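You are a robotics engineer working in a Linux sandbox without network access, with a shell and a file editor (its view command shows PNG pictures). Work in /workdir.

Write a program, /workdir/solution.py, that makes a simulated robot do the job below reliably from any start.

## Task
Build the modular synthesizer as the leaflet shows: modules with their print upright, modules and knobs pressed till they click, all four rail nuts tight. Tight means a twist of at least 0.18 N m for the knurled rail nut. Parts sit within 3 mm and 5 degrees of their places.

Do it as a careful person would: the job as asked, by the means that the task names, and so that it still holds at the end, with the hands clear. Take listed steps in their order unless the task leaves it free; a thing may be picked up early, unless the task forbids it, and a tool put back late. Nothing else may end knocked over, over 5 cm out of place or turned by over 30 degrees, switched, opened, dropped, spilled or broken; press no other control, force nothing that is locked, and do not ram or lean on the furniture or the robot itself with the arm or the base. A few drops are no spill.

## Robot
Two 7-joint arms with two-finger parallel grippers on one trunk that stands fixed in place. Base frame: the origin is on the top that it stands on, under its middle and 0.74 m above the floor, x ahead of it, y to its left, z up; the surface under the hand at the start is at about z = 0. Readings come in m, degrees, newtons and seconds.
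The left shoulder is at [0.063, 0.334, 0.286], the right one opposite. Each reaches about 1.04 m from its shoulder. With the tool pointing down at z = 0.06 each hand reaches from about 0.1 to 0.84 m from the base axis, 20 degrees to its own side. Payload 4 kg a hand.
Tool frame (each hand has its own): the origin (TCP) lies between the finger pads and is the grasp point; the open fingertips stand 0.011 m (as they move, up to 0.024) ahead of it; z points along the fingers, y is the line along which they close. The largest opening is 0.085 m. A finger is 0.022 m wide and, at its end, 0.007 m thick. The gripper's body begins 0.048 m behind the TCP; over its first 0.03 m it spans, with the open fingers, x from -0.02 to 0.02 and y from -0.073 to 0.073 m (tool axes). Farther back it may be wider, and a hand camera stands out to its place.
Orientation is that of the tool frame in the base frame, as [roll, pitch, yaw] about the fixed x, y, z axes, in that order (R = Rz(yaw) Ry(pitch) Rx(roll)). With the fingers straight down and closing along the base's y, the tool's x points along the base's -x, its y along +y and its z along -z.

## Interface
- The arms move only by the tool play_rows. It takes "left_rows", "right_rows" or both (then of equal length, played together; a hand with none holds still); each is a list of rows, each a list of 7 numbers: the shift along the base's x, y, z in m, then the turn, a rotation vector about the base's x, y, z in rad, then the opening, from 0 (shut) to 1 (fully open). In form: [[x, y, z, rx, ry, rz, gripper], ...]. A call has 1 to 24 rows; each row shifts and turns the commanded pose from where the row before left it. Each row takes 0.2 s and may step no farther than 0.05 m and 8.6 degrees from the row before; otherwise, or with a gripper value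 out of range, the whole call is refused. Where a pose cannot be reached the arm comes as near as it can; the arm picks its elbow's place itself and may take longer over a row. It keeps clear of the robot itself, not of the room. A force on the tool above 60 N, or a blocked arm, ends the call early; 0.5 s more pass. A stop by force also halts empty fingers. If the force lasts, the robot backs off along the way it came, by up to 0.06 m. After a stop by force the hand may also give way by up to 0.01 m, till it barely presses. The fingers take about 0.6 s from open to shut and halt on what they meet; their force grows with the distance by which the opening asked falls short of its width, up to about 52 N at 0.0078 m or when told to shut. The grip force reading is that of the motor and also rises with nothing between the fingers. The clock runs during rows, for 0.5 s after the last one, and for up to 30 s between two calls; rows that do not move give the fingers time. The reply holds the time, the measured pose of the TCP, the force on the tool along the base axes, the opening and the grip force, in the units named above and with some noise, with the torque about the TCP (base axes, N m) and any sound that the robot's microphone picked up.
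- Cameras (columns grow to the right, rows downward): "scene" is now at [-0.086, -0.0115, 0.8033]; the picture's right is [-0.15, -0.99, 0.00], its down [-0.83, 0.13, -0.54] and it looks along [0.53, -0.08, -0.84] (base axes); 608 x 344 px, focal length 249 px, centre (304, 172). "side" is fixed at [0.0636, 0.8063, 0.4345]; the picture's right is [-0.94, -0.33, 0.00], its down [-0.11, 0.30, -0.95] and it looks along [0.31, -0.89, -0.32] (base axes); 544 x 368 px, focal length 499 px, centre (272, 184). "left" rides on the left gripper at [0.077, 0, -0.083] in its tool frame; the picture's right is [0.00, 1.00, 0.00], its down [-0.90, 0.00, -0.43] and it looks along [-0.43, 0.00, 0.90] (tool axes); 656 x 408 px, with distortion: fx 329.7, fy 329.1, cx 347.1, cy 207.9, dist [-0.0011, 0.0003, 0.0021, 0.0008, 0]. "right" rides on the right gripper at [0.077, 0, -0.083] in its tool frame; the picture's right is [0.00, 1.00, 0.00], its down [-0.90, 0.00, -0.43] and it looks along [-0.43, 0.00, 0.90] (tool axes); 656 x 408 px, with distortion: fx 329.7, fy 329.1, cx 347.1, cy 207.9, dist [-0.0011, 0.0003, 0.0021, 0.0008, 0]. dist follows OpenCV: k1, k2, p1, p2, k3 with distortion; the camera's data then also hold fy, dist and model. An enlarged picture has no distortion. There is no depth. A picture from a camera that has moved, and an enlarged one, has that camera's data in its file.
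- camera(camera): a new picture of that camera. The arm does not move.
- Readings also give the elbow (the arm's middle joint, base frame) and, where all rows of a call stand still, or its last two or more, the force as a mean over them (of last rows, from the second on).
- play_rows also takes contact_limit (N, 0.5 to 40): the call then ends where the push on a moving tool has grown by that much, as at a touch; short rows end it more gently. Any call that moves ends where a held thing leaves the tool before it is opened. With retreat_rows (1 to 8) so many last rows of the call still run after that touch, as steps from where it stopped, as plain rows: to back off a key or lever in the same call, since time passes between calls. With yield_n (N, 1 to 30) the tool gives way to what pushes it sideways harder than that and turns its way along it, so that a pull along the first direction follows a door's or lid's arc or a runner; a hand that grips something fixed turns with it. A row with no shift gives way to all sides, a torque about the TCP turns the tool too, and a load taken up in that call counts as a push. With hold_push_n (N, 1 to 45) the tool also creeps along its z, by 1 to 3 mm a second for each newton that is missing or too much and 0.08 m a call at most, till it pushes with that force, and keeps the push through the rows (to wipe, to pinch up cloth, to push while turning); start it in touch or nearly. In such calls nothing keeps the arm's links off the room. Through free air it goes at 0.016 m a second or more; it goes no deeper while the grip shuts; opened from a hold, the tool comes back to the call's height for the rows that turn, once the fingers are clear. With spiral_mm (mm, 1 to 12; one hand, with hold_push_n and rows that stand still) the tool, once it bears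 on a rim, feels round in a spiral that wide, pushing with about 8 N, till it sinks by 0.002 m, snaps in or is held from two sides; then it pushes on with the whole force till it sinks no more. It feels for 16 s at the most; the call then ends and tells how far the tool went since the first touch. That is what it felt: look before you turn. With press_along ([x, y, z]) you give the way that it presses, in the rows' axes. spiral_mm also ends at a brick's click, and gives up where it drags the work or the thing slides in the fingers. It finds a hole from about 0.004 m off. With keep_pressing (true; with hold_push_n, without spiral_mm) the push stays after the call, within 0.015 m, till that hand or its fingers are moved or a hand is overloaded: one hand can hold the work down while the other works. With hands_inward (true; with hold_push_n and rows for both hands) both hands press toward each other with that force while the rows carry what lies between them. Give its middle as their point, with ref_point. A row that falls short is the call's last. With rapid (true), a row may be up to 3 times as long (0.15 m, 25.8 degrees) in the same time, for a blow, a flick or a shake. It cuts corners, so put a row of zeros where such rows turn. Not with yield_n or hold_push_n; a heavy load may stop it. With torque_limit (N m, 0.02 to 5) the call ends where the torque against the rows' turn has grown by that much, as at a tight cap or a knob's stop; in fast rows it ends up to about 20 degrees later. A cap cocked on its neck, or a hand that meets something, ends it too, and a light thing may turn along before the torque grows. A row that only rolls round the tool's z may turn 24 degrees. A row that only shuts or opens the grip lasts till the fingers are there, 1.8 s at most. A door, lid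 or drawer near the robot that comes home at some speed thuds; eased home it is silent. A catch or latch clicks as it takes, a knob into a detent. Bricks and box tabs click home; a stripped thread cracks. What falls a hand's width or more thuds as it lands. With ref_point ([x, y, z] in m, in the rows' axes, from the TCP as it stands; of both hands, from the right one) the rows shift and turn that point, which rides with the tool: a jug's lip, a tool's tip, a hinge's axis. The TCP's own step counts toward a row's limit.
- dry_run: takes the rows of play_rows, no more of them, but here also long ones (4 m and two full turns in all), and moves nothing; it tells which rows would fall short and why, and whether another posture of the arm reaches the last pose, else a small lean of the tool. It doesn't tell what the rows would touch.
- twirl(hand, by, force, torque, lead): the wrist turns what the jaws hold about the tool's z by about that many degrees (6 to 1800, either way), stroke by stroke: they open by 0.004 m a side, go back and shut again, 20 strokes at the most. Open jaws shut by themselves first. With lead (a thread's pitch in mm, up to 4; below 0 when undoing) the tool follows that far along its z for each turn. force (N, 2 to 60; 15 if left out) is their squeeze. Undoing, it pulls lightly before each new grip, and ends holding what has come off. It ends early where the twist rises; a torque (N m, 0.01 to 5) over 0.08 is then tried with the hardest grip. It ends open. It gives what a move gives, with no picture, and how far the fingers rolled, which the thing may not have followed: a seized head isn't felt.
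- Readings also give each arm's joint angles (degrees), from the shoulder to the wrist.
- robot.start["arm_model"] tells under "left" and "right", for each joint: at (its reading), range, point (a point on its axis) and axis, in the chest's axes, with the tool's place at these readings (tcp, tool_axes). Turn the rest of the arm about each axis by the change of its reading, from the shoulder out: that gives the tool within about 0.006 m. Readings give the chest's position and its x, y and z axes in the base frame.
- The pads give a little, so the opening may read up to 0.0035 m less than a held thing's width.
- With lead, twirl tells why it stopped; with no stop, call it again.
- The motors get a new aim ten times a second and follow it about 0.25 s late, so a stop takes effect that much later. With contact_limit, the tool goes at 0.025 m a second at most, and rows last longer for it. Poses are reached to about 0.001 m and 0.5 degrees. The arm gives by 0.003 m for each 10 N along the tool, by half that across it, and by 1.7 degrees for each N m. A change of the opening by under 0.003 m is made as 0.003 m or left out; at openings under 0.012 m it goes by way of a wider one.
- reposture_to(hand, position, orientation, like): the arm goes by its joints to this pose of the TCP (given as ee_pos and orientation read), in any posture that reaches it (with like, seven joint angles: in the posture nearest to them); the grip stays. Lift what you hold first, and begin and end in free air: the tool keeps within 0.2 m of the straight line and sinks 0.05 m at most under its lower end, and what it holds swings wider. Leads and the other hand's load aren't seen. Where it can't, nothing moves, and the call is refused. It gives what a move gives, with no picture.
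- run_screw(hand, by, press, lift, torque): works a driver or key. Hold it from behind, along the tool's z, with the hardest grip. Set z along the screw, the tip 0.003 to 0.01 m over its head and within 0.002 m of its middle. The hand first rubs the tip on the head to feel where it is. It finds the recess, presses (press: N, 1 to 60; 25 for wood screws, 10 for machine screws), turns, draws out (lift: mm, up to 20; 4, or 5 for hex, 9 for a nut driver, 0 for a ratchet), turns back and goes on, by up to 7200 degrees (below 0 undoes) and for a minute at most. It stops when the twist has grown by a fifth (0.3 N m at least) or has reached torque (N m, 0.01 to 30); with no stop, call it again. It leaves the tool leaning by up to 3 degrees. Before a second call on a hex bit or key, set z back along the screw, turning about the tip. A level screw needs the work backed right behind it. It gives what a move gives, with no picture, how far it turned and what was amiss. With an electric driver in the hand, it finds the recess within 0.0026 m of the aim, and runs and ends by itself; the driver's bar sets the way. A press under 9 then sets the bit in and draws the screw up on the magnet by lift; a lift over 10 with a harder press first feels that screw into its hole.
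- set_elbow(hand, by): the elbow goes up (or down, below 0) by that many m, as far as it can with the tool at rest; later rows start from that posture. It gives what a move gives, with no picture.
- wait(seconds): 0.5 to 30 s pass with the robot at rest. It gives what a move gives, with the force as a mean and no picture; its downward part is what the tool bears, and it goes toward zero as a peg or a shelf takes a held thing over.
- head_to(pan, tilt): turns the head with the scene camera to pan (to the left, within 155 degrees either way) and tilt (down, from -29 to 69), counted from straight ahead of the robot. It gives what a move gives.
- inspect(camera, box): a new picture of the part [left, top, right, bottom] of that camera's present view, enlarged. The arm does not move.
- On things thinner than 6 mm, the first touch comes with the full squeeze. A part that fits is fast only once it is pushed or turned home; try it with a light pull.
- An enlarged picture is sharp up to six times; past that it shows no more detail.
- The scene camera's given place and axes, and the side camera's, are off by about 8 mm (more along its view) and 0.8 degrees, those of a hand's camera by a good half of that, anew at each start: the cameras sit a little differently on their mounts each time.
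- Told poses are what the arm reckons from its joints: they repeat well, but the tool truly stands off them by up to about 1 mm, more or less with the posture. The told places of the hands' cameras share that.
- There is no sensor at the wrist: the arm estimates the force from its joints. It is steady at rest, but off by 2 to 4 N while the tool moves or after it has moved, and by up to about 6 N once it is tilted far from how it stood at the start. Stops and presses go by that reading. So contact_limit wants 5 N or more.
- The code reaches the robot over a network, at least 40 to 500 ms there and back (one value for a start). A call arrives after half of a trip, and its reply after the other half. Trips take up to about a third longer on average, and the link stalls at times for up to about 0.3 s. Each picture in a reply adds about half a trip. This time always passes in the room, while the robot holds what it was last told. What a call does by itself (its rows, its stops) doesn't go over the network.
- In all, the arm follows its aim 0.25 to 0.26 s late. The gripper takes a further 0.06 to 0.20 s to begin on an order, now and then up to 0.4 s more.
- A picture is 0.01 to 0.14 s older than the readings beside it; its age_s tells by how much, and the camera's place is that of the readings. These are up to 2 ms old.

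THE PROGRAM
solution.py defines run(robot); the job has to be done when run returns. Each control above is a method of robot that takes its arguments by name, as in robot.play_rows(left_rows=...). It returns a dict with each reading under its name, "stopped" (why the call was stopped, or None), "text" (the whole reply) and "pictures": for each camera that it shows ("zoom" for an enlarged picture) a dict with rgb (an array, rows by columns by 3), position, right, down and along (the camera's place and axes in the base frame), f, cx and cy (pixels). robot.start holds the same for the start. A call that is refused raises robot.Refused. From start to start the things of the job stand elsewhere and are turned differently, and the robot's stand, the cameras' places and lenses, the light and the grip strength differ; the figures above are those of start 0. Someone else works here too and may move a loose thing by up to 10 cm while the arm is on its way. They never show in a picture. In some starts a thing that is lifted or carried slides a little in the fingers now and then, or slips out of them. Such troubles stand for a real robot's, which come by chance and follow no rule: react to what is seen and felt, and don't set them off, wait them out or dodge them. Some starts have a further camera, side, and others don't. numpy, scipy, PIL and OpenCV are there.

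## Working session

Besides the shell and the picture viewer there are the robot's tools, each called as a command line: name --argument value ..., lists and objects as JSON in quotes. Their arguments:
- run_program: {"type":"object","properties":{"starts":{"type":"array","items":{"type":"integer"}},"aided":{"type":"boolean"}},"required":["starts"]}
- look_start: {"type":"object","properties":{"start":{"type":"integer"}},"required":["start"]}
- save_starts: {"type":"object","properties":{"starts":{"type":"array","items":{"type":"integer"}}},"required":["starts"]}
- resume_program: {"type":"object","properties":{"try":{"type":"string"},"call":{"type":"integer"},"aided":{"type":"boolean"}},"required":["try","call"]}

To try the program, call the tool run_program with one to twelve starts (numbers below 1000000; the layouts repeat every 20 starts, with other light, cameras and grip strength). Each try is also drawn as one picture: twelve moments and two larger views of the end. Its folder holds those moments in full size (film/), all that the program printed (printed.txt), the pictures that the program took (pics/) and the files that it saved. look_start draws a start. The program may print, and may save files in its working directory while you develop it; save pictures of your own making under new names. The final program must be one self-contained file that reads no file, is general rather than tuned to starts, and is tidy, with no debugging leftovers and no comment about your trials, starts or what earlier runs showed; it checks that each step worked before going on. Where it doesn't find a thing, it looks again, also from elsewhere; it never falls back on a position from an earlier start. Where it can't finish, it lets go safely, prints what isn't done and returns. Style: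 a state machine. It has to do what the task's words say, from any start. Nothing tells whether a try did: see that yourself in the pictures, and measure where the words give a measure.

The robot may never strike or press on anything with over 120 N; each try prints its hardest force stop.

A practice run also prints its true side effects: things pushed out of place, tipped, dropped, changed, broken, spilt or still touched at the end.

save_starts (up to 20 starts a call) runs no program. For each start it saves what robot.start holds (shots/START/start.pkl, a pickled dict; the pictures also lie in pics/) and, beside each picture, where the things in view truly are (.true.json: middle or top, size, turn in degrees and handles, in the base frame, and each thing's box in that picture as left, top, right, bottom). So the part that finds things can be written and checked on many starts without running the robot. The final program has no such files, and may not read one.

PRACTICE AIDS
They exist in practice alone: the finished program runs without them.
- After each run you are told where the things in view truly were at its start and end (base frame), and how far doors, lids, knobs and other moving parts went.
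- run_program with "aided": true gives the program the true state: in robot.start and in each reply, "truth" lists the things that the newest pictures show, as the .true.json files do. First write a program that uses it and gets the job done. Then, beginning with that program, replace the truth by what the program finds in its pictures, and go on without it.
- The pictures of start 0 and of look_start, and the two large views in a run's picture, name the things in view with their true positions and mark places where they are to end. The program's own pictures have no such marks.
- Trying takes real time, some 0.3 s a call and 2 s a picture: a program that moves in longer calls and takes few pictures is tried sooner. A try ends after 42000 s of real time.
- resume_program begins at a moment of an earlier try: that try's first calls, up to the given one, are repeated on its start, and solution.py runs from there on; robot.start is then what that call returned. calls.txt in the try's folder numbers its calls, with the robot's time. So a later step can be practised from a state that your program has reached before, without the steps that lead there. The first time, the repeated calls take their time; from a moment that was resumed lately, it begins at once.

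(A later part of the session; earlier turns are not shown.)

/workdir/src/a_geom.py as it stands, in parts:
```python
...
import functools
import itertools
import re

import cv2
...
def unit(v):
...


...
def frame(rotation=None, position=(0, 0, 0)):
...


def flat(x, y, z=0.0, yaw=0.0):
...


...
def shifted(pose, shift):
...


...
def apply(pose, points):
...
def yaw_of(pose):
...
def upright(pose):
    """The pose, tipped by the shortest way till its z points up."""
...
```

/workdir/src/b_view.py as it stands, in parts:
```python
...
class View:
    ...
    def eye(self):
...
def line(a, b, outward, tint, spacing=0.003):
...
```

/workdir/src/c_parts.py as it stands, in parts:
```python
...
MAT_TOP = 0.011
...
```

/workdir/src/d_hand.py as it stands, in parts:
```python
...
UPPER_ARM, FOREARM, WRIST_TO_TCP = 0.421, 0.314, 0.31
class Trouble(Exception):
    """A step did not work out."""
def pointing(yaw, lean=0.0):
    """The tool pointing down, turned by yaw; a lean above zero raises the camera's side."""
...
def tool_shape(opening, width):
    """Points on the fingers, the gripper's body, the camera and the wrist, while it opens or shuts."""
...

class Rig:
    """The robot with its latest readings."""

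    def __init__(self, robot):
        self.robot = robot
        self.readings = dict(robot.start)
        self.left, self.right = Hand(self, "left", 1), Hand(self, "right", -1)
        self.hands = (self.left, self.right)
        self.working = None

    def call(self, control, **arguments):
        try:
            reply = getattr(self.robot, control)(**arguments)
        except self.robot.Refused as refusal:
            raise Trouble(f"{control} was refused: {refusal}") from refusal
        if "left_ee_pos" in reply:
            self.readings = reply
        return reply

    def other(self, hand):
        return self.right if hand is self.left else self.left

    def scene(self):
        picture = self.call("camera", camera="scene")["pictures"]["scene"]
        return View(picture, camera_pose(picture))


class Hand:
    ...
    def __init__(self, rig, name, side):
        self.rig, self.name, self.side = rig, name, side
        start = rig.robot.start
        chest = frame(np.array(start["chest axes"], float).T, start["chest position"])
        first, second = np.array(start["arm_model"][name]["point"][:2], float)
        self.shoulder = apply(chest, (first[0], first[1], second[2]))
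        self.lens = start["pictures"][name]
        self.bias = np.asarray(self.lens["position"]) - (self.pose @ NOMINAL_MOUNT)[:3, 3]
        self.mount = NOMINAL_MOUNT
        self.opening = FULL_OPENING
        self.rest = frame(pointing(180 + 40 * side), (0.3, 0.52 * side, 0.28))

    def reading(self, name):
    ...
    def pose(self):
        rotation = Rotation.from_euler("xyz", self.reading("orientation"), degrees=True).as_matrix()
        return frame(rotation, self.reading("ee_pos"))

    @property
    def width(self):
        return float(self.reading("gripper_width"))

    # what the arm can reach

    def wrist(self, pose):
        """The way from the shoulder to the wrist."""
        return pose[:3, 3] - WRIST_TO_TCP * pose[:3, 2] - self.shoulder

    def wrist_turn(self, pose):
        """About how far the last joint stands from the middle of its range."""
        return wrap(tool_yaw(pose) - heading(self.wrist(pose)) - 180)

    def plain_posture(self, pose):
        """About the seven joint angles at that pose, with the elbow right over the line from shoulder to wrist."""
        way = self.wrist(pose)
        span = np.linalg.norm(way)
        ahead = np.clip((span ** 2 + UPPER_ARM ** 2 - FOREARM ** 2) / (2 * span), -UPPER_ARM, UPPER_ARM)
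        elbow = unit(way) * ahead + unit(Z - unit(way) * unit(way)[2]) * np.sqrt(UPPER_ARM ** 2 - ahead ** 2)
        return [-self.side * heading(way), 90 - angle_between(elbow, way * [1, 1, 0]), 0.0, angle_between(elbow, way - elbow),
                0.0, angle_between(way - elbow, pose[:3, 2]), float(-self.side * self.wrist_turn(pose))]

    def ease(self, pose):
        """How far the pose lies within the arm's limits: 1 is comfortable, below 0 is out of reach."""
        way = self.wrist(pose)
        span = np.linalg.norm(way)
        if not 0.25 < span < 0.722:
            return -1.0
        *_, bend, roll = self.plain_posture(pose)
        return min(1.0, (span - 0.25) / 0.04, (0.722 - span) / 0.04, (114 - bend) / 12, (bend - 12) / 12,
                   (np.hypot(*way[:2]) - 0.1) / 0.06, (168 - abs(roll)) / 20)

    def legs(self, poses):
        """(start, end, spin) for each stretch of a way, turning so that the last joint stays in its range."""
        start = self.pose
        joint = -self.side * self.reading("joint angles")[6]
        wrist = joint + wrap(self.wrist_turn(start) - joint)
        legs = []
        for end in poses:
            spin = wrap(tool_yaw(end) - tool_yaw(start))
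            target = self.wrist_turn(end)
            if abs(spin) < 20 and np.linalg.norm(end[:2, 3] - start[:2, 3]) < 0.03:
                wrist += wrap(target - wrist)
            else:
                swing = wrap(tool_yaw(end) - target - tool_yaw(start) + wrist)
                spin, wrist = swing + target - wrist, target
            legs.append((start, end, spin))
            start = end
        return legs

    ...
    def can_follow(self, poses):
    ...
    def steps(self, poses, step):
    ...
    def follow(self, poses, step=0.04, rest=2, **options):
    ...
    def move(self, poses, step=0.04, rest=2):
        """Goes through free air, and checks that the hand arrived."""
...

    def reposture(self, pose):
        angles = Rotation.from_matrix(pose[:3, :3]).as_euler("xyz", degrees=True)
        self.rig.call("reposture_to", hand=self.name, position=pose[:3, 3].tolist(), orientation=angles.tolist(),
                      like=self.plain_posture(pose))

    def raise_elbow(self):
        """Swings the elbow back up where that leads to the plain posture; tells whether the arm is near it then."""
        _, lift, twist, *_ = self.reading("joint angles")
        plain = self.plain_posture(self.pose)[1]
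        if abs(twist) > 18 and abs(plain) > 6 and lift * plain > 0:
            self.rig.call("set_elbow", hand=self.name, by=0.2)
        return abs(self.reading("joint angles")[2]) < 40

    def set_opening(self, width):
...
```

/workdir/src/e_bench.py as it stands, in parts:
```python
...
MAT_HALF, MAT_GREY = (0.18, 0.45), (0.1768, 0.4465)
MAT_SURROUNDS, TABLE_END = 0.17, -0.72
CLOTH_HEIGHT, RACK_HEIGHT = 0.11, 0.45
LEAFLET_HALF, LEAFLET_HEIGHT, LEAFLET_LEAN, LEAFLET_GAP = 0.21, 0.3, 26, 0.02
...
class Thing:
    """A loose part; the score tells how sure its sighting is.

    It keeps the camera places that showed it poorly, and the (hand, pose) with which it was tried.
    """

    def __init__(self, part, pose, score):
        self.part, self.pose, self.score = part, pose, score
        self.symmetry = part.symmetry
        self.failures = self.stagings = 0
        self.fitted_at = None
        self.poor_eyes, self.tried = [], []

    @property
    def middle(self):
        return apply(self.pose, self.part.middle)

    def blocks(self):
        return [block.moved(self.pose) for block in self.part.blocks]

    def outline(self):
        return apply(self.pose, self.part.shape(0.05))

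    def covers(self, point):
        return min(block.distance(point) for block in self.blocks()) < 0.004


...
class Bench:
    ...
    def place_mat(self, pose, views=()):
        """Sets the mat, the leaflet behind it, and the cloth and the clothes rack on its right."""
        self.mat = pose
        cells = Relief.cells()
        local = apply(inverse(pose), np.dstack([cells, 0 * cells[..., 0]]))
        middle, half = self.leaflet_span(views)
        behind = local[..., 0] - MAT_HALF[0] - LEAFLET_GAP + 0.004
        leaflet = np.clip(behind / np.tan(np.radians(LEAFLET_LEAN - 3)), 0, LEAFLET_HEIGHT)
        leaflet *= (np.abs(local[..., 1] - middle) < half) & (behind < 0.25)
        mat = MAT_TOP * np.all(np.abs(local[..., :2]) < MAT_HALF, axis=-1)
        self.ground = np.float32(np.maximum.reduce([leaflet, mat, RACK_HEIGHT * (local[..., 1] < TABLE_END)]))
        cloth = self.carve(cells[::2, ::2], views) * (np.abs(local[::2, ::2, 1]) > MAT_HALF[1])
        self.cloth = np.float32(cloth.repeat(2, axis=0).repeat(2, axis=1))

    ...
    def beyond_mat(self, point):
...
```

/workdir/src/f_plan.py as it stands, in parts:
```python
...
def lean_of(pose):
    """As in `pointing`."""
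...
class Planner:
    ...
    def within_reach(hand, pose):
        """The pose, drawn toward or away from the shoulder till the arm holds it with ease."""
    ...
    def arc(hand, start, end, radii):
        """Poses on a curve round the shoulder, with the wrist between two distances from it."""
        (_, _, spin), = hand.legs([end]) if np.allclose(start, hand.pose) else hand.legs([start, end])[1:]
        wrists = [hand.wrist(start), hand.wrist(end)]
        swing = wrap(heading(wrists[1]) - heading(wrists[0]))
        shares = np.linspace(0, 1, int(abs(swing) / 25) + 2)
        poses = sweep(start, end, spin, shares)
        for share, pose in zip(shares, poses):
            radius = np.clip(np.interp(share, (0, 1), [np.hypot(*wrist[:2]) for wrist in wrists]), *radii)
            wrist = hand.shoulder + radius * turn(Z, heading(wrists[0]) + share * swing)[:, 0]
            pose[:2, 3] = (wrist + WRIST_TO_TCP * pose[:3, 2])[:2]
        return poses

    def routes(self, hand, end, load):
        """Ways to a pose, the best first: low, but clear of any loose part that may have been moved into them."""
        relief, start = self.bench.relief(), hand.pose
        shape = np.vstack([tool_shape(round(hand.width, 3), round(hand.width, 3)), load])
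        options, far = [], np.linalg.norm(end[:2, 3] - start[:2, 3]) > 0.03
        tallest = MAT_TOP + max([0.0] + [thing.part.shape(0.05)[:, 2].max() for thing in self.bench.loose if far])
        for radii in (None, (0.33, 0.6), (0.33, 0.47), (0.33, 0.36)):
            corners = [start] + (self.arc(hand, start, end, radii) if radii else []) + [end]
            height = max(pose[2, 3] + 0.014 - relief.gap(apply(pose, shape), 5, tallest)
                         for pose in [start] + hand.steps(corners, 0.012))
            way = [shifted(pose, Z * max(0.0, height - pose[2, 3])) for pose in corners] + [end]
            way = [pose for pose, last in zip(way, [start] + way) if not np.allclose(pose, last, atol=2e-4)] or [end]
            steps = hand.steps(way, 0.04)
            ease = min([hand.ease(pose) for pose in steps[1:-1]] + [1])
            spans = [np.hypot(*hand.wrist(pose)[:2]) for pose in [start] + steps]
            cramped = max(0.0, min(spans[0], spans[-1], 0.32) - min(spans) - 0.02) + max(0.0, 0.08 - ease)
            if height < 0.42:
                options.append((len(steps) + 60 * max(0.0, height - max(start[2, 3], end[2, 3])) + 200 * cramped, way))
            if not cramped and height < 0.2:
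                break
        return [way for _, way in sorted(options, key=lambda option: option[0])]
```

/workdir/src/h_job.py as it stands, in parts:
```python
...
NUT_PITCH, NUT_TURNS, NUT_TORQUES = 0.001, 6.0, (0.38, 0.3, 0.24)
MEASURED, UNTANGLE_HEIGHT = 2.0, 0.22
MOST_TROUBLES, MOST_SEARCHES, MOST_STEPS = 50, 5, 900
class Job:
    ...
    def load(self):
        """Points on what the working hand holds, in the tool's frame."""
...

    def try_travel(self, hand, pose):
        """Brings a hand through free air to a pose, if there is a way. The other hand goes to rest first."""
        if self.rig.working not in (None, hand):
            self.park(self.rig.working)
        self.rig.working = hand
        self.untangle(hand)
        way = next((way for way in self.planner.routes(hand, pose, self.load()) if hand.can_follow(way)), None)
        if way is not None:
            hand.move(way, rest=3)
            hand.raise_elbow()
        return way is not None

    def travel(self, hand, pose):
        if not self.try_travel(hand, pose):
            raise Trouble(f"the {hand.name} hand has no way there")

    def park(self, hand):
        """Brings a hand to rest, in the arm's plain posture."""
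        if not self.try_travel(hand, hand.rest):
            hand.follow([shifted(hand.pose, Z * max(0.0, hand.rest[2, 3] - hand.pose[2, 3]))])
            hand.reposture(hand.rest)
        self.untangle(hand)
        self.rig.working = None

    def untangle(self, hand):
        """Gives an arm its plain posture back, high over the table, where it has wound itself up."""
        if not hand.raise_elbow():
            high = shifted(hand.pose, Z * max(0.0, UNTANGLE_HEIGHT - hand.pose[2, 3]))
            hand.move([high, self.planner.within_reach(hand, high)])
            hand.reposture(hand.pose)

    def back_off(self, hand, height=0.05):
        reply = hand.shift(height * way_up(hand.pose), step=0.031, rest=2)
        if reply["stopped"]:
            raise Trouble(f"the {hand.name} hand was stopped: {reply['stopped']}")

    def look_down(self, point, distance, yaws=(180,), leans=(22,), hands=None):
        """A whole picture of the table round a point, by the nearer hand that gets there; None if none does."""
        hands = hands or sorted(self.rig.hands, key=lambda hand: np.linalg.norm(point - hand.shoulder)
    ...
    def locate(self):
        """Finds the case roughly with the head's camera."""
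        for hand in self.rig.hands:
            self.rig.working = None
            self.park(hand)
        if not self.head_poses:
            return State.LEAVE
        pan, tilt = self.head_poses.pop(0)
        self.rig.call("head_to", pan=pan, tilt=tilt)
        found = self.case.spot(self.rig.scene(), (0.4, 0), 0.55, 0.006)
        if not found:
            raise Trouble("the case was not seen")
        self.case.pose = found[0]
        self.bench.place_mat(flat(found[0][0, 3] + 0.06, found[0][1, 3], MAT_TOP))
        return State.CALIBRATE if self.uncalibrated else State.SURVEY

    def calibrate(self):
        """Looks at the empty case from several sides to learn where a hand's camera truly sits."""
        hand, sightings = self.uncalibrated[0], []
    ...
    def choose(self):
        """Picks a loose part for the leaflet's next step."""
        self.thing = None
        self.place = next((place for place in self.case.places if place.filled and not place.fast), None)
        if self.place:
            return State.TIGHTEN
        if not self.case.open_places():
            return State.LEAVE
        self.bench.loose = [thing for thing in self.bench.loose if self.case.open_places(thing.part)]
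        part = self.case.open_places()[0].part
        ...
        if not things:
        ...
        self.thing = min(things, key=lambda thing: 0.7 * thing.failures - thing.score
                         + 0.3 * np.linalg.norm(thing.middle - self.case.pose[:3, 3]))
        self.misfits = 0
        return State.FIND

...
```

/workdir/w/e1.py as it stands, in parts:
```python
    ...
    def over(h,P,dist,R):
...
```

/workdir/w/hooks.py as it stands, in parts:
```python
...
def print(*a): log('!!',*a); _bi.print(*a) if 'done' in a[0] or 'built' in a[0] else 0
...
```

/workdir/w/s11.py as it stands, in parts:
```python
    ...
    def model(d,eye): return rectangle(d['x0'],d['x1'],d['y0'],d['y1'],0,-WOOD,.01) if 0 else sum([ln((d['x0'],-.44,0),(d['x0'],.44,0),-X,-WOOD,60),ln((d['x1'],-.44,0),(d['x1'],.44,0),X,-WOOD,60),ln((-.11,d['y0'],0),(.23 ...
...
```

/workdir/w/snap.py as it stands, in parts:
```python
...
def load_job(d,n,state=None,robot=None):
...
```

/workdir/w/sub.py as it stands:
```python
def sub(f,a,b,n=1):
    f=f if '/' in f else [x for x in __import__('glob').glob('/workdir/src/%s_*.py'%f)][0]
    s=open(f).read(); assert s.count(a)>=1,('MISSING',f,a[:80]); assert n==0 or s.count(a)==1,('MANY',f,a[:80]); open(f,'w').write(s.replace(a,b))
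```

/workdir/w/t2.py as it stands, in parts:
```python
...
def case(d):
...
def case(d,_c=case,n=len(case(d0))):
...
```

```bash
cd /workdir; grep -n -e '!!' -e 'REFUSED' -e 'repos' -e 'dry:' -e CHOOSE runs/017_start48/log.txt | head -30 | cut -c1-260; echo; for s in 40 41 42 44 45 46 49 50 51; do echo == $s; grep -e '!!' runs/017_start$s/log.txt | sort | uniq -c | cut -c1-200; grep -c repos runs/017_start$s/log.txt;  grep -c set_e runs/017_start$s/log.txt; done; cd /workdir && python w/t_ik.py | head -60
```

```text
2:   [5 t13.9] r repos0 {} p[340.9 -309.1 363.0] o[179.9, 0.2, -179.9] F[-0.5, -0.5, 1.1] w0.0851  [array([ 10,  -4,   5, 100,   0,  83, 175], dtype=int32)]
13:   [66 t109.9] l repos0 {} p[300.5 520.5 280.0] o[-179.9, -0.1, 39.9] F[0.5, 0.0, 0.1] w0.0851  [array([-37,   1,   1, 109,   0,  68,  -1], dtype=int32)]
14:   [77 t125.2] r repos0 {} p[344.7 -556.7 265.6] o[179.7, -22.1, 0.1] F[-1.2, -0.8, -1.8] w0.0851  [array([ 18,  -1,  72, 120, -21,  48,  66], dtype=int32)]
23:CHOOSE [81 t130 real 224] r elbow 0.70 j[-41 -11  47 126 -15  62  96]
26:   [84 t156.2] r repos0 {} p[144.9 -557.1 264.8] o[-179.7, -22.0, -0.2] F[-1.6, -1.4, -2.2] w0.0851  [array([-79,  -6,  16, 125, -22,  65, 105], dtype=int32)]
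32:   REFUSED reposture_to was refused: it found no way there; nothing moved
33:!! approach: reposture_to was refused: it found no way there; nothing moved
35:CHOOSE [91 t168 real 276] r elbow 0.41 j[-91 -72 -74  65 -82  96  10]
37:   REFUSED reposture_to was refused: it found no way there; nothing moved
38:!! find: reposture_to was refused: it found no way there; nothing moved
40:CHOOSE [93 t170 real 279] r elbow 0.41 j[-91 -72 -74  65 -82  96  10]
42:   REFUSED reposture_to was refused: it found no way there; nothing moved
43:!! find: reposture_to was refused: it found no way there; nothing moved
45:CHOOSE [95 t172 real 283] r elbow 0.41 j[-91 -72 -74  65 -82  96  10]
47:   REFUSED reposture_to was refused: it found no way there; nothing moved
48:!! find: reposture_to was refused: it found no way there; nothing moved
50:CHOOSE [97 t174 real 286] r elbow 0.41 j[-91 -72 -74  65 -82  96  10]
52:   REFUSED reposture_to was refused: it found no way there; nothing moved
53:!! find: reposture_to was refused: it found no way there; nothing moved
55:CHOOSE [99 t176 real 289] r elbow 0.41 j[-91 -72 -74  65 -82  96  10]
57:   REFUSED reposture_to was refused: it found no way there; nothing moved
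58:!! find: reposture_to was refused: it found no way there; nothing moved
60:CHOOSE [101 t178 real 293] r elbow 0.41 j[-91 -72 -74  65 -82  96  10]
62:   REFUSED reposture_to was refused: it found no way there; nothing moved
63:!! find: reposture_to was refused: it found no way there; nothing moved
65:CHOOSE [103 t180 real 296] r elbow 0.41 j[-91 -72 -74  65 -82  96  10]
67:   REFUSED reposture_to was refused: it found no way there; nothing moved
68:!! find: reposture_to was refused: it found no way there; nothing moved
70:CHOOSE [105 t182 real 299] r elbow 0.41 j[-91 -72 -74  65 -82  96  10]
72:   REFUSED reposture_to was refused: it found no way there; nothing moved

== 40
      1 !! The synthesizer is built.
6
51
== 41
      1 !! The synthesizer is built.
      1 !! align: the left hand was stopped: stopped in row 8 (left hand): the held thing left the tool; the commanded pose is now the measured one
      5 !! stage: there is no room to set the clamp rail down
4
83
== 42
      1 !! The synthesizer is built.
4
56
== 44
      1 !! The synthesizer is built.
      1 !! approach: the oscillator module is not where it was
9
61
== 45
      1 !! The synthesizer is built.
      1 !! approach: the knob is not where it was
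      1 !! approach: the rail nut is not where it was
      1 !! seat: the knob did not go into its place
      5 !! stage: the right hand has no way there
7
74
== 46
      1 !! The synthesizer is built.
      3 !! press: the knob did not click
4
63
== 49
      1 !! The synthesizer is built.
      2 !! approach: the right hand has no way there
      1 !! find: reposture_to was refused: it found no way there; nothing moved
      1 !! find: the left hand was stopped: stopped in row 20 (left hand): the force on the tool passed its limit at 76 N (the readings are from after the stop); the commanded pose is now the measured
      5 !! stage: the right hand has no way there
6
108
== 50
      1 !! Not done: upper knob of the output module
      1 !! approach: the oscillator module is not where it was
     14 !! approach: the right hand has no way there
      2 !! plan: there is no room to take the knob
      1 !! tighten: the right hand fell short
7
100
== 51
      1 !! The synthesizer is built.
      1 !! align: the right hand was stopped: stopped in row 6 (right hand): the held thing left the tool; the commanded pose is now the measured one
      1 !! seat: the oscillator module did not go into its place
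      1 !! stage: the right hand was stopped: stopped in row 15 (right hand): the held thing left the tool; the commanded pose is now the measured one
      1 !! stage: the right hand was stopped: stopped in row 6 (right hand): the held thing left the tool; the commanded pose is now the measured one
4
80
275
fk err [0.0005 0.0008]
reposture_to [ 35  32 -12  51   6  97 134] [-48  12   0  96   0  70  -1] [-48  12   0  96   0  70  -1] 7.7
reposture_to [ -19   20   21   88   -7   72 -137] [-47  12   0  96   0  70  -1] [-48  12   0  96   0  70  -1] 7.6
set_elbow [  37   22  -49  107   19   58 -112] [ 65  15 -11 108   3  55 -95] [] 2.2
reposture_to [  -1    5   73  130   -7   47 -136] [ -60    3    7  129    0   47 -146] [ -67    3    0  129    0   47 -148] 4.1
set_elbow [-70  16 -41 101  11  66 -39] [-56  13 -23 102   5  65 -33] [] 1.6
reposture_to [ 12  40 -86  98  49  78 107] [ 62  14   0 100   4  58 149] [ 62  13   0 100   0  58 150] 4.7
reposture_to [ 63  25  58 109 -25  58 -16] [ 21  17   0 108   0  53 -43] [ 20  18   0 108   0  53 -43] 3.5
set_elbow [  1  21 -28 101  11  59  49] [ 18  19  -6 102   2  58  59] [] 1.7
reposture_to [  19   21   59  108   -6   65 -105] [ -16   14    9  106    9   65 -125] [ -24   14    0  106    0   65 -122] 3.1
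reposture_to [ 11  56 -78  73  54  89  83] [ 42  34  -1  75   0  69 121] [ 43  34   0  75   0  69 121] 4.2
set_elbow [ 24  12 -42 120  10  50 113] [ 24  12 -42 120  10  50 113] [] 1.0
set_elbow [ 14  25 -28  97  14  60  88] [ 24  23 -14  97   7  59  94] [] 1.4
reposture_to [ 24  23 -14  97   7  59  94] [-46  13   2  96   0  70  -1] [-48  12   0  96   0  70  -1] 5.8
set_elbow [-41  14  19 116  -6  49 -91] [-41  14  19 116  -6  49 -91] [] 1.0
reposture_to [ 12  35 -63  90  53  72  92] [ 57  21   9  91  14  54 123] [ 51  21   0  91   0  55 128] 4.2
reposture_to [ 56  34  52  87 -28  71 -16] [ 25  28   0  85   0  66 -40] [ 25  28   0  85   0  65 -41] 3.2
reposture_to [-62 -13 -67 130 -15  55   7] [ 19  -4   0 132   0  53 -17] [ 20  -4   0 132   0  52 -17] 4.5
set_elbow [  5   2 -29 126  -2  54 133] [  5   2 -29 126  -2  54 133] [] 1.0
reposture_to [ 37 -18  56 126  17  65  49] [-30  -7   3 124   0  62  73] [-34  -6   0 124   0  62  73] 4.0
set_elbow [ 44  39 -25  67  31  95  36] [ 47  38 -19  67  27  94  39] [] 1.2
reposture_to [ 47 -18  36 137  12  58 -95] [  0 -13   0 136   0  56 -74] [ -1 -12   0 136   0  56 -74] 3.0
set_elbow [ 82  12  27 106  -6  63 -98] [ 82  12  27 106  -6  63 -98] [] 1.0
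set_elbow [ 24 -12  18 136   5  55  63] [ 24 -12  18 136   5  55  63] [] 1.0
reposture_to [ 24 -12  18 136   5  55  63] [-46  12   2  96   0  70  -1] [-48  12   0  96   0  70  -1] 4.1
reposture_to [-25  23 -53  81  19  83 152] [-46  12   1  96   0  70  -1] [-48  12   0  96   0  70  -1] 8.6
reposture_to [ 25  10 -15  86   2  83 139] [-45  12   2  97   0  69  -2] [-48  12   0  96   0  70  -1] 8.2
reposture_to [-15 -19 -46 128 -15  65 -19] [ 51 -11   0 129   0  61 -47] [ 51 -11   0 129   0  61 -47] 4.0
set_elbow [ 44  32  22  89 -13  60 -83] [ 31  32   2  88  -1  59 -94] [] 1.9
set_elbow [ 23  20 -27  91  10  70  70] [43 18  1 92  0 69 79] [] 2.2
reposture_to [  65   32   52   85  -26   75 -122] [  35   26    1   83    0   70 -144] [  34   26    0   83    0   70 -145] 3.3
reposture_to [ 19  40 -52  72  31  81  45] [45 31 -1 73  1 75 67] [46 31  0 73  0 75 68] 3.2
set_elbow [  7  -6  48 134   5  50 -10] [  7  -6  48 134   5  50 -10] [] 1.3
reposture_to [ 13 -23  25 129  10  72 -57] [-25 -19   1 128   0  70 -37] [-26 -19   0 128   0  70 -36] 2.8
set_elbow [ 17  23 -40  98  17  64   7] [ 24  21 -31  98  12  63  11] [] 1.5
reposture_to [ 10  18 -70 115  20  60 109] [ 63   6  -4 116   0  56 132] [ 67   6   0 116   0  56 132] 4.1
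set_elbow [  0  -3  39 120   2  61 126] [  0  -3  39 120   2  61 126] [] 1.2
reposture_to [ 36  -8  -4 138  -1  50  79] [-46  12   2  96   0  70   0] [-48  12   0  96   0  70  -1] 5.1
reposture_to [-17  27 -54 111  27  55  55] [ 20  17  -1 112   0  49  83] [ 22  17   0 112   0  49  83] 3.6
reposture_to [   0   17   59  102  -17   67 -136] [ -43   12    3  100   -1   65 -154] [ -45   12    0  100    0   64 -156] 3.6
set_elbow [ 22  48 -44  62   8  96 -55] [ 31  43 -22  63  -4  95 -44] [] 1.9
set_elbow [-38 -12 -26 136  -6  54 -26] [-38 -11 -26 136  -6  54 -26] [] 1.1
set_elbow [-27 -12 -31 127  -7  63 162] [-27 -12 -31 127  -7  63 162] [] 1.1
set_elbow [-13  12 -38 107   8  63 119] [-13  12 -38 107   8  63 119] [] 1.2
reposture_to [-13  12 -38 107   8  63 119] [-45  13   0  96   2  70  -3] [-48  12   0  96   0  70  -1] 7.1
l 15 [-48  12   0  96   0  70  -1] [ -16    2   -6  111    0   65 -141] [1 2 0 0]
l 12 [ -16    2   -6  111    0   65 -141] [ -16    2   -6  111    0   65 -141] [0 0 0 0]
l 8 [ -16    2   -6  111    0   65 -141] [  -4    7  -17  109    2   63 -131] [1 1 0 0]
l 8 [  -4    7  -17  109    2   63 -131] [   8   11  -33  110    7   60 -122] [-2 -2  1 -1]
l 8 [   8   11  -33  110    7   60 -122] [  26   17  -43  109   14   58 -114] [ 1  1 -1  1]
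l 6 [  26   17  -43  109   14   58 -114] [  37   22  -49  107   19   58 -112] [ 0 -1  0 -1]
l 20 [ 65  15 -11 108   3  55 -95] [ -2  22  -8 102   4  55  12] [0 0 0 0]
l 6 [ -2  22  -8 102   4  55  12] [ 12  25 -11  95   5  59   0] [0 0 0 0]
l 16 [ 12  25 -11  95   5  59   0] [ 33  18 -39 117  15  49  32] [0 0 0 1]
l 8 [ 33  18 -39 117  15  49  32] [ 40  26 -29 103  15  54  12] [0 0 0 0]
l 8 [ 40  26 -29 103  15  54  12] [ 42  23 -17 104   8  53 -21] [0 0 0 0]
l 8 [ 42  23 -17 104   8  53 -21] [ 45  22  -5 104   2  52 -56] [0 0 0 0]
l 8 [ 45  22  -5 104   2  52 -56] [ 48  22   6 103  -3  53 -92] [0 0 0 0]
l 8 [ 48  22   6 103  -3  53 -92] [  51   11   13  120   -3   48 -112] [0 0 0 0]
```

```bash
cd /workdir; cp -r src bak/src4b; cat w/t_kyaw.py; python - <<'E'
exec(open('w/util.py').read())
for s in range(40,52):
    d='runs/017_start%d'%s
    try: job,st,n=load_job(d,10**6)
    except Exception as e: print(s,e); continue
    print(s,job.case.pose[:2,3],round(yaw_of(job.case.pose)),(job.bench.mat[:2,3]-job.case.pose[:2,3]),round(yaw_of(job.bench.mat),1))
m,_=pickle.load(open('runs/018_start0/ik.pkl','rb'))
for k,v in m['left'].items(): print(k,v)
E
for s in 0 3 7 10 13; do python -c "
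import pickle;s=pickle.load(open('/workdir/shots/$s/start.pkl','rb'));print(s['left_ee_pos'],s['right_ee_pos'],s['left_joint angles'],s['right_joint angles'])"; done
```

```text
exec(open('w/util.py').read())
# pointer error of each fitted knob, from the check picture
for d in sys.argv[1:]:
    V=load_views(d); J=list_jobs(d); out=[]
    for n,v in V.items():
        if v.tag!='check': continue
        jj=[j for j in J if j[0]<n and j[1]=='CHECK'][-1]; job,st,_=load_job(d,jj[0],'CHECK')
        if job.place.part is not KNOB: continue
        goal=job.case.pose@job.place.pose
        f=fit_pose([v],KNOB.edges,goal,(0.001,0.001,0,0,0,0.2),(),(0.002,0.001,0.0006)); t=KNOB.turned_to_pointer(v,f.pose)
        out.append('v%d:%s%s'%(n,'?' if t is None else '%.0f'%wrap(yaw_of(t)-yaw_of(goal)),'*' if len(job.thing.symmetry)>1 else ''))
    print(d[-2:],' '.join(out))
40 [ 0.3496 -0.1498] -90 [ 0.0603 -0.0002] 0.1
41 [ 0.3498 -0.0993] -90 [ 0.0604 -0.0007] -0.1
42 [ 0.3507 -0.1496] -90 [ 0.0595 -0.001 ] 0.0
43 [0.3329 0.1404] -92 [0.06 0.  ] 0.0
44 [ 0.3503 -0.0511] -90 [0.0601 0.0001] -0.1
45 [ 0.3505 -0.1502] -90 [ 0.0596 -0.0002] 0.0
46 [ 0.3499 -0.2494] -90 [ 0.0604 -0.0001] -0.0
47 [0.3566 0.1336] -92 [0.06 0.  ] 0.0
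48 [0.3001 0.    ] -90 [ 0.06   -0.0012] -0.1
49 [ 0.3595 -0.225 ] -89 [ 0.0504 -0.0262] -0.0
50 [0.3044 0.1125] 86 [ 0.0557 -0.0125] 0.0
51 [ 0.3492 -0.15  ] -90 [0.0603 0.0002] -0.1
at [35.45, 32.23, -12.68, 51.16, 6.79, 97.19, 134.63]
range [[-175.0, 175.0], [-126.0, 126.0], [-175.0, 175.0], [2.0, 145.0], [-175.0, 175.0], [-117.0, 117.0], [-175.0, 175.0]]
point [[0.06, 0.33, -0.1283], [0.0631, 0.3344, 0.0], [0.1582, 0.2745, 0.178], [0.245, 0.205, 0.3567], [0.3857, 0.0535, 0.3836], [0.4594, -0.0214, 0.3968], [0.4593, -0.0215, 0.2294]]
axis [[0.0, 0.0, -1.0], [0.58, 0.8146, 0.0], [0.4344, -0.3093, 0.8459], [0.7171, 0.687, -0.117], [0.6969, -0.7061, 0.1252], [0.7117, 0.7025, 0.0003], [0.0002, 0.0002, -1.0]]
slides [False, False, False, False, False, False, False]
tcp [0.4593, -0.0215, 0.0873]
tool_axes [[-1.0, 0.0001, -0.0002], [0.0001, 1.0, 0.0002], [0.0002, 0.0002, -1.0]]
[0.4592, -0.0216, 0.373] [0.4263, -0.5838, 0.2723] [35.5, 32.2, -12.7, 51.2, 6.8, 97.2, 134.6] [-19.7, 20.8, 21.5, 88.3, -7.8, 72.3, -137.5]
[0.4794, 0.2555, 0.3309] [0.3646, -0.0941, 0.3549] [-25.2, 23.8, -53.4, 81.9, 19.0, 83.7, 152.2] [25.3, 10.7, -15.3, 86.2, 2.9, 83.5, 139.2]
[0.4181, 0.1916, 0.3145] [0.4473, -0.1056, 0.2936] [-10.2, 14.5, -39.8, 92.1, 9.5, 76.9, 149.1] [8.1, 23.2, -32.7, 83.7, 12.7, 76.7, 138.5]
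[0.4808, 0.2527, 0.2759] [0.4433, -0.1239, 0.2758] [-18.0, 23.1, -40.8, 89.5, 15.5, 73.3, 154.9] [3.3, 23.0, -36.1, 88.4, 13.9, 73.1, 138.7]
[0.5433, -0.0015, 0.3108] [0.4109, -0.4789, 0.3584] [28.2, 41.4, -16.3, 46.8, 10.9, 93.0, 140.2] [19.5, 11.9, 53.8, 88.0, -9.6, 85.0, -145.4]
```

```bash
cd /workdir/w && cat > e.py <<'E'
exec(open('sub.py').read())
sub('d','''class Rig:
    """The robot with its latest readings."""
''','''class Chain:
    """An arm's seven joints: where they put the tool, and how they move to follow it."""

    def __init__(self, model, chest):
        self.zero, self.limits = np.array(model["at"], float), np.array(model["range"], float).T
        self.points, self.axes = apply(chest, model["point"]), unit(model["axis"]) @ chest[:3, :3].T
        self.tool = chest @ frame(Rotation.from_matrix(np.transpose(model["tool_axes"])).as_matrix(), model["tcp"])

    def forward(self, joints):
        """The tool's pose, and a point and the direction of each joint's axis."""
        pose, points, axes = np.eye(4), [], []
        for point, axis, angle in zip(self.points, self.axes, np.radians(joints - self.zero)):
            points.append(apply(pose, point))
            axes.append(pose[:3, :3] @ axis)
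            rotation = cv2.Rodrigues(axis * angle)[0]
            pose = pose @ frame(rotation, point - rotation @ point)
        return pose @ self.tool, np.array(points), np.array(axes)

    def toward(self, joints, goal, rounds=2, free=1.0):
        """The joints, moved the least that brings the tool to a pose near by."""
        for _ in range(rounds):
            pose, points, axes = self.forward(joints)
            miss = np.append(goal[:3, 3] - pose[:3, 3], cv2.Rodrigues(goal[:3, :3] @ pose[:3, :3].T)[0])
            slopes = np.hstack([np.cross(axes, pose[:3, 3] - points), axes]).T * free
            change = np.degrees(slopes.T @ np.linalg.solve(slopes @ slopes.T + 1e-6 * np.eye(6), miss))
            joints = joints + change / max(1.0, np.abs(change).max() / 25)
        return joints

    def slack(self, joints):
        """How far the joints are from their ends, from a straight wrist and from a shoulder turned over."""
        return min((joints - self.limits[0]).min(), (self.limits[1] - joints).min(), joints[5] - 6, joints[1] + 38,
                   115 - abs(joints[2]))


class Rig:
    """The robot with its latest readings."""
''')
sub('d','''        first, second = np.array(start["arm_model"][name]["point"][:2], float)
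        self.shoulder = apply(chest, (first[0], first[1], second[2]))
''','''        self.chain = Chain(start["arm_model"][name], chest)
        self.shoulder = np.append(self.chain.points[0, :2], self.chain.points[1, 2])
''')
sub('d','''        self.rest = frame(pointing(180 + 40 * side), (0.3, 0.52 * side, 0.28))
''','''        self.rest = self.resting_place(0.4)

    def resting_place(self, aside):
        """A pose high over the table, that far out on the hand's own side."""
        ahead = self.shoulder[0] + np.sqrt(0.4 ** 2 - (aside - abs(self.shoulder[1])) ** 2)
        return frame(pointing(180 + 40 * self.side), (ahead, aside * self.side, 0.28))
''')
sub('d','''    # what the arm can reach
''','''    @property
    def joints(self):
        return self.reading("joint angles")

    # what the arm can reach
''')
sub('d','''    def ease(self, pose):
        """How far''','''    def plain_joints(self, pose):
        """The same, exactly."""
        return self.chain.toward(np.array(self.plain_posture(pose)), pose, 10, np.arange(7) != 2)

    def foresee(self, steps):
        """The joint angles now and at each of some small steps."""
        return list(itertools.accumulate(steps, self.chain.toward, initial=self.joints))

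    def ease(self, pose):
        """How far''')
sub('d','''-self.side * self.reading("joint angles")[6]''','''-self.side * self.joints[6]''')
sub('d','''    def reposture(self, pose):
        angles = Rotation.from_matrix(pose[:3, :3]).as_euler("xyz", degrees=True)
        self.rig.call("reposture_to", hand=self.name, position=pose[:3, 3].tolist(), orientation=angles.tolist(),
                      like=self.plain_posture(pose))

    def raise_elbow(self):
        """Swings the elbow back up where that leads to the plain posture; tells whether the arm is near it then."""
        _, lift, twist, *_ = self.reading("joint angles")
        plain = self.plain_posture(self.pose)[1]
        if abs(twist) > 18 and abs(plain) > 6 and lift * plain > 0:
            self.rig.call("set_elbow", hand=self.name, by=0.2)
        return abs(self.reading("joint angles")[2]) < 40
''','''    def reposture(self, goal):
        """Goes by the joints to those angles, in stretches that each stay near a straight line."""
        count = int(np.abs(goal - self.joints)[:4].max() // 80) + 1
        for joints in np.linspace(self.joints, goal, count + 1)[1:]:
            pose = self.chain.forward(joints)[0]
            angles = Rotation.from_matrix(pose[:3, :3]).as_euler("xyz", degrees=True)
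            reply = self.rig.call("reposture_to", hand=self.name, position=pose[:3, 3].tolist(),
                                  orientation=angles.tolist(), like=joints.tolist())
            if reply["stopped"]:
                raise Trouble(f"the {self.name} hand was stopped: {reply['stopped']}")

    def raise_elbow(self):
        """Swings the elbow back up where that leads to the plain posture."""
        _, lift, twist, *_ = self.joints
        plain = self.plain_posture(self.pose)[1]
        if abs(twist) > 18 and abs(plain) > 8 and lift * plain > 0:
            self.rig.call("set_elbow", hand=self.name, by=0.2)
''')
sub('e','''MAT_SURROUNDS, TABLE_END = 0.17, -0.72
CLOTH_HEIGHT, RACK_HEIGHT = 0.11, 0.45''','''MAT_SURROUNDS, TABLE_HALF = 0.17, 0.71
CLOTH_HEIGHT, RACK_HEIGHT, NEXT_TABLE_HEIGHT = 0.11, 1.2, 0.22''')
sub('e','''        """Sets the mat, the leaflet behind it, and the cloth and the clothes rack on its right."""''','''        """Sets the mat, the leaflet behind it, the next table on its left, the cloth and the clothes rack on its right."""''')
sub('e','''        self.ground = np.float32(np.maximum.reduce([leaflet, mat, RACK_HEIGHT * (local[..., 1] < TABLE_END)]))''','''        beside = RACK_HEIGHT * (local[..., 1] < -TABLE_HALF) + NEXT_TABLE_HEIGHT * (local[..., 1] > TABLE_HALF)
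        self.ground = np.float32(np.maximum.reduce([leaflet, mat, beside]))''')
sub('f','''        shares = np.linspace(0, 1, int(abs(swing) / 25) + 2)''','''        shares = np.linspace(0, 1, int(max(abs(swing) / 25, abs(spin) / 45)) + 2)''')
s=open('../src/f_plan.py').read()
s=s[:s.index('    def routes(self')]+'''    def shape(self, hand, load):
        return np.vstack([tool_shape(round(hand.width, 3), round(hand.width, 3)), load])

    @staticmethod
    def bearable(hand, postures, relief):
        """Tells whether an arm can pass through these joint angles, or at least fares no worse than at the first."""
        slack = [hand.chain.slack(joints) for joints in postures]
        elbows = np.array([hand.chain.forward(joints)[1][3] for joints in postures[1::2] + postures[-1:]])
        return min(slack) > min(slack[0] - 1, 2) and relief.gap(elbows, 30) > 0.06

    def routes(self, hand, end, load, most_twist):
        """Ways to a pose, the best first: low, but clear of any loose part that may have been moved into them."""
        relief, start, shape = self.bench.relief(), hand.pose, self.shape(hand, load)
        options, far = [], np.linalg.norm(end[:2, 3] - start[:2, 3]) > 0.03
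        tallest = MAT_TOP + max([0.0] + [thing.part.shape(0.05)[:, 2].max() for thing in self.bench.loose if far])
        for radii in (None, (0.33, 0.6), (0.33, 0.47), (0.42, 0.55), (0.33, 0.36)):
            corners = [start] + (self.arc(hand, start, end, radii) if radii else []) + [end]
            height = max(pose[2, 3] + 0.014 - relief.gap(apply(pose, shape), 5, tallest)
                         for pose in [start] + hand.steps(corners, 0.012))
            if height > 0.42:
                continue
            way = [shifted(pose, Z * max(0.0, height - pose[2, 3])) for pose in corners] + [end]
            way = [pose for pose, last in zip(way, [start] + way) if not np.allclose(pose, last, atol=2e-4)] or [end]
            postures = hand.foresee(hand.steps(way, 0.02))
            twist, climb = abs(postures[-1][2]), max(0.0, height - max(start[2, 3], end[2, 3]))
            if twist < most_twist and self.bearable(hand, postures, relief):
                options.append((len(hand.steps(way, 0.04)) + 60 * climb + twist / 3, way))
                if twist < 30 and height < 0.2:
                    break
        return [way for _, way in sorted(options, key=lambda option: option[0])]

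    def swing(self, hand, end, load):
        """For a move by the joints: the way up from here, and the plain joint angles high over a pose; or None."""
        relief, shape = self.bench.relief(), self.shape(hand, load)
        for clearance in (0.16, 0.24, 0.34):
            high = [shifted(pose, Z * max(0.0, clearance - apply(pose, shape)[:, 2].min())) for pose in (hand.pose, end)]
            way, goal = [high[0], self.within_reach(hand, high[0])], hand.plain_joints(self.within_reach(hand, high[1]))
            rising = hand.foresee(hand.steps(way, 0.02))
            postures = list(np.linspace(rising[-1], goal, 16))
            gap = min(relief.gap(apply(hand.chain.forward(joints)[0], shape), 12) for joints in postures)
            if gap > 0.035 and self.bearable(hand, postures, relief) and hand.chain.slack(goal) > 2:
                return way, goal
        return None
'''
open('../src/f_plan.py','w').write(s)
s=open('../src/h_job.py').read()
a=s.index('    def try_travel('); b=s.index('    def back_off(')
s=s[:a]+'''    def try_travel(self, hand, pose):
        """Brings a hand through free air to a pose, if there is a way. The other hand goes to rest first.

        Where a straight way would wind the arm up, it goes by its joints instead; a load is carried low if it can be.
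        """
        if self.rig.working not in (None, hand):
            self.park(self.rig.working)
        self.rig.working = hand
        if self.glide(hand, pose, TWIST_EMPTY if self.grip is None else TWIST_LOADED):
            return True
        if not self.swing(hand, pose) and abs(hand.joints[2]) > 15:
            self.swing(hand, hand.pose)
        return self.glide(hand, pose, np.inf)

    def glide(self, hand, pose, most_twist):
        way = next((way for way in self.planner.routes(hand, pose, self.load(), most_twist) if hand.can_follow(way)), None)
        if way:
            hand.move(way, rest=3)
            hand.raise_elbow()
        return bool(way)

    def swing(self, hand, pose):
        way, joints = self.planner.swing(hand, pose, self.load()) or (None, None)
        if way is None:
            return False
        if hand.follow(way, rest=1)["stopped"]:
            raise Trouble(f"the {hand.name} hand was stopped as it rose")
        return hand.reposture(joints)

    def travel(self, hand, pose):
        if not self.try_travel(hand, pose):
            raise Trouble(f"the {hand.name} hand has no way there")

    def park(self, hand):
        self.travel(hand, hand.rest)
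        self.rig.working = None

'''+s[b:]
open('../src/h_job.py','w').write(s)
sub('h','MEASURED, UNTANGLE_HEIGHT = 2.0, 0.22','MEASURED, TWIST_EMPTY, TWIST_LOADED = 2.0, 45, 75')
sub('d','''        """Goes by the joints to those angles, in stretches that each stay near a straight line."""
''','''        """Goes by the joints to those angles, in stretches that each stay near a straight line; tells if it got there."""
''')
sub('d','''            reply = self.rig.call("reposture_to", hand=self.name, position=pose[:3, 3].tolist(),
                                  orientation=angles.tolist(), like=joints.tolist())
            if reply["stopped"]:
                raise Trouble(f"the {self.name} hand was stopped: {reply['stopped']}")
''','''            try:
                reply = self.rig.call("reposture_to", hand=self.name, position=pose[:3, 3].tolist(),
                                      orientation=angles.tolist(), like=joints.tolist())
            except Trouble:
                return False
            if reply["stopped"]:
                raise Trouble(f"the {self.name} hand was stopped: {reply['stopped']}")
        return True
''')
sub('h','''        for hand in self.rig.hands:
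            self.rig.working = None
            self.park(hand)
        if not self.head_poses:''','''        self.park_both()
        if not self.head_poses:''')
sub('h','''        self.bench.place_mat(flat(found[0][0, 3] + 0.06, found[0][1, 3], MAT_TOP))
''','''        self.bench.place_mat(flat(found[0][0, 3] + 0.06, found[0][1, 3], MAT_TOP))
        for hand in self.rig.hands:
            hand.rest = hand.resting_place(np.clip(hand.side * found[0][1, 3] + 0.52, 0.36, 0.6))
        self.park_both()
''')
sub('h','''    def back_off(self''','''    def park_both(self):
        for hand in self.rig.hands:
            self.rig.working = None
            self.park(hand)

    def back_off(self''')
sub('h','''                         + 0.3 * np.linalg.norm(thing.middle - self.case.pose[:3, 3]))''','''                         + 0.3 * np.linalg.norm(thing.middle - self.case.pose[:3, 3])
                         + 8 * max(0.0, self.bench.beyond_mat(thing.middle) - 0.05))''')
E
python e.py && cat > t_ik2.py <<'E'
exec(open('w/util.py').read())
import time
class R:
    start=pickle.load(open('shots/3/start.pkl','rb'))
rig=Rig(R); rng=np.random.default_rng(0)
bad=0;n=0; t=time.time(); sl=[]
for h in rig.hands:
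  for i in range(600):
    p=frame(pointing(rng.uniform(0,360),rng.uniform(-40,62)),(rng.uniform(.1,.7),rng.uniform(-.6,.6),rng.uniform(.02,.35)))
    if h.ease(p)<.1: continue
    j=h.plain_joints(p); e=np.abs(h.chain.forward(j)[0]-p).max(); n+=1; sl.append(h.chain.slack(j))
    if e>1e-4 or h.chain.slack(j)<2: bad+=1; print(h.name,round(e,4),np.int32(h.plain_posture(p)),np.int32(j),round(lean_of(p)))
print(n,bad,time.time()-t)
# prediction against data
err=[]
for s in (0,3):
    m,data=pickle.load(open('runs/018_start%d/ik.pkl'%s,'rb'))
    for c,a,b,r in data:
        if c!='play_rows' or isinstance(r,str) or r['stopped']: continue
        h=rig.left if 'left_rows' in a else rig.right; rig.readings=b; P=[h.pose]
        for row in np.array(a[h.name+'_rows']):
            for k in range(2): P.append(frame(cv2.Rodrigues(row[3:6]/2)[0]@P[-1][:3,:3],P[-1][:3,3]+row[:3]/2))
        err.append(np.abs(h.foresee(P[1:])[-1]-r[h.name+'_joint angles']).max())
print(np.percentile(err,[50,90,99,100]))
E
cd .. && python w/t_ik2.py | tail -40
```

```text
left 0.0 [ 87  49   0 105   0  30  -6] [ 87  49   0 104 -10 -30   5] 56
left 0.0 [ -12   34    0  127    0   59 -163] [ -12   34    0  127   13   59 -174] 43
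left 0.0 [ 24  36   0 117   0  26   7] [ 24  36   0 117  13 -26  -7] 51
left 0.0 [ 52  51   0 126   0  48 -68] [  51   51    0  126  110   48 -177] 50
left 0.0 [-32  49   0 121   0  50  30] [ -32   49    0  121 -145   50  174] 58
left 0.0004 [ 17  42   0 138   0  57 -28] [  17   42    0  138  152   57 -180] 58
left 0.0 [-23  34   0 136   0  34 154] [-23  34   0 137 -19  34 173] 27
left 0.0 [-14  39   0 140   0  38  -8] [-14  39   0 140  -7 -38   0] 38
right 0.0 [  8  32   0 135   0  67 148] [  8  32   0 135 -27  67 173] 57
right 0.0 [-87  53   0 140   0  36 141] [-87  53   0 141 -49  36 194] 46
right 0.016 [ 51  54   0 140   0  69  34] [  51   54    0  141 -149   71  188] 58
right 0.0 [ 10  42   0 122   0  22  -2] [ 10  42   0 122  -3 -22   1] 37
right 0.0 [  64   43    0  137    0   42 -124] [  63   43    0  137   56   42 -180] 43
631 13 1.3640353679656982
[ 0.4808  1.8256 20.6927 72.2612]
```

```bash
cd /workdir/w && cat > e.py <<'E'
exec(open('sub.py').read())
s=open('../src/d_hand.py').read()
a=s.index('    def wrist_turn('); b=s.index('    def foresee(')
s=s[:a]+'''    def plain_posture(self, pose):
        """The seven joint angles at that pose, with the elbow right over the line from shoulder to wrist."""
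        way = self.wrist(pose)
        span, aim = math.hypot(*way), math.atan2(way[1], way[0])
        at_shoulder = math.acos(np.clip((span ** 2 + UPPER_ARM ** 2 - FOREARM ** 2) / (2 * span * UPPER_ARM), -1, 1))
        lift = math.acos(way[2] / span) - at_shoulder
        fold = math.acos(np.clip((span ** 2 - UPPER_ARM ** 2 - FOREARM ** 2) / (2 * UPPER_ARM * FOREARM), -1, 1))
        hand = (cv2.Rodrigues(aim * Z)[0] @ cv2.Rodrigues((lift + fold) * Y)[0]).T @ pose[:3, :3]
        roll, bend, spin = math.atan2(hand[1, 2], hand[0, 2]), math.acos(hand[2, 2]), math.atan2(-hand[2, 1], hand[2, 0])
        return np.degrees([-self.side * aim, lift, 0.0, fold, ROLL_SIGN * self.side * roll, bend, self.side * spin])

    def wrist_turn(self, pose):
        """How far the last joint stands from the middle of its range, counted about the upright."""
        return -self.side * self.plain_posture(pose)[6]

'''+s[b:]
open('../src/d_hand.py','w').write(s)
sub('d','''        *_, bend, roll = self.plain_posture(pose)
''','''        *_, roll, bend, spin = self.plain_posture(pose)
''')
sub('d','''(np.hypot(*way[:2]) - 0.1) / 0.06, (168 - abs(roll)) / 20)''','''(np.hypot(*way[:2]) - 0.1) / 0.06, (100 - abs(roll)) / 20, (168 - abs(spin)) / 20)''')
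sub('a','import itertools\n','import itertools\nimport math\n')
E
python e.py && cat > t_ik3.py <<'E'
exec(open('w/util.py').read())
import time
class R:
    start=pickle.load(open('shots/3/start.pkl','rb'))
rig=Rig(R); rng=np.random.default_rng(0)
ROLL_SIGN=1
for h in rig.hands:
  for i in range(4):
    j=np.array([rng.uniform(-60,60),rng.uniform(0,40),0,rng.uniform(60,120),rng.uniform(-60,60),rng.uniform(30,90),rng.uniform(-150,150)])
    print(h.name,np.round(j),np.round(h.plain_posture(h.chain.forward(j)[0]),1))
E
cd .. && python w/t_ik3.py
```

```text
left [ 16.  11.   0.  62. -58.  79. 124.] [ 16.6  10.8   0.   62.4 -58.   78.7 123.7]
left [  13.   29.    0.   93.   52.   79. -149.] [  13.    29.2    0.    92.6   52.1   79.1 -149.3]
left [ 43.   1.   0. 104. -39.  82.  12.] [ 43.1   1.4   0.  103.7 -38.9  81.7  12.3]
left [-24.  17.   0.  62. -45.  70.  44.] [-23.9  16.9   0.   61.6 -45.   70.2  44. ]
right [ 14.  15.   0. 120.  58.  71.  45.] [ 14.1  15.4   0.  119.9  57.6  71.3  45. ]
right [ 23.  16.   0.  68.  27.  62. -57.] [ 22.8  15.6   0.   68.1  26.7  61.6 -57.2]
right [ -2.  36.   0. 116. -17.  64. -53.] [ -1.5  35.6   0.  116.  -17.2  64.3 -53.6]
right [11. 14.  0. 83. 47. 44. 37.] [11.5 13.5  0.  83.6 47.  43.7 36.7]
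```

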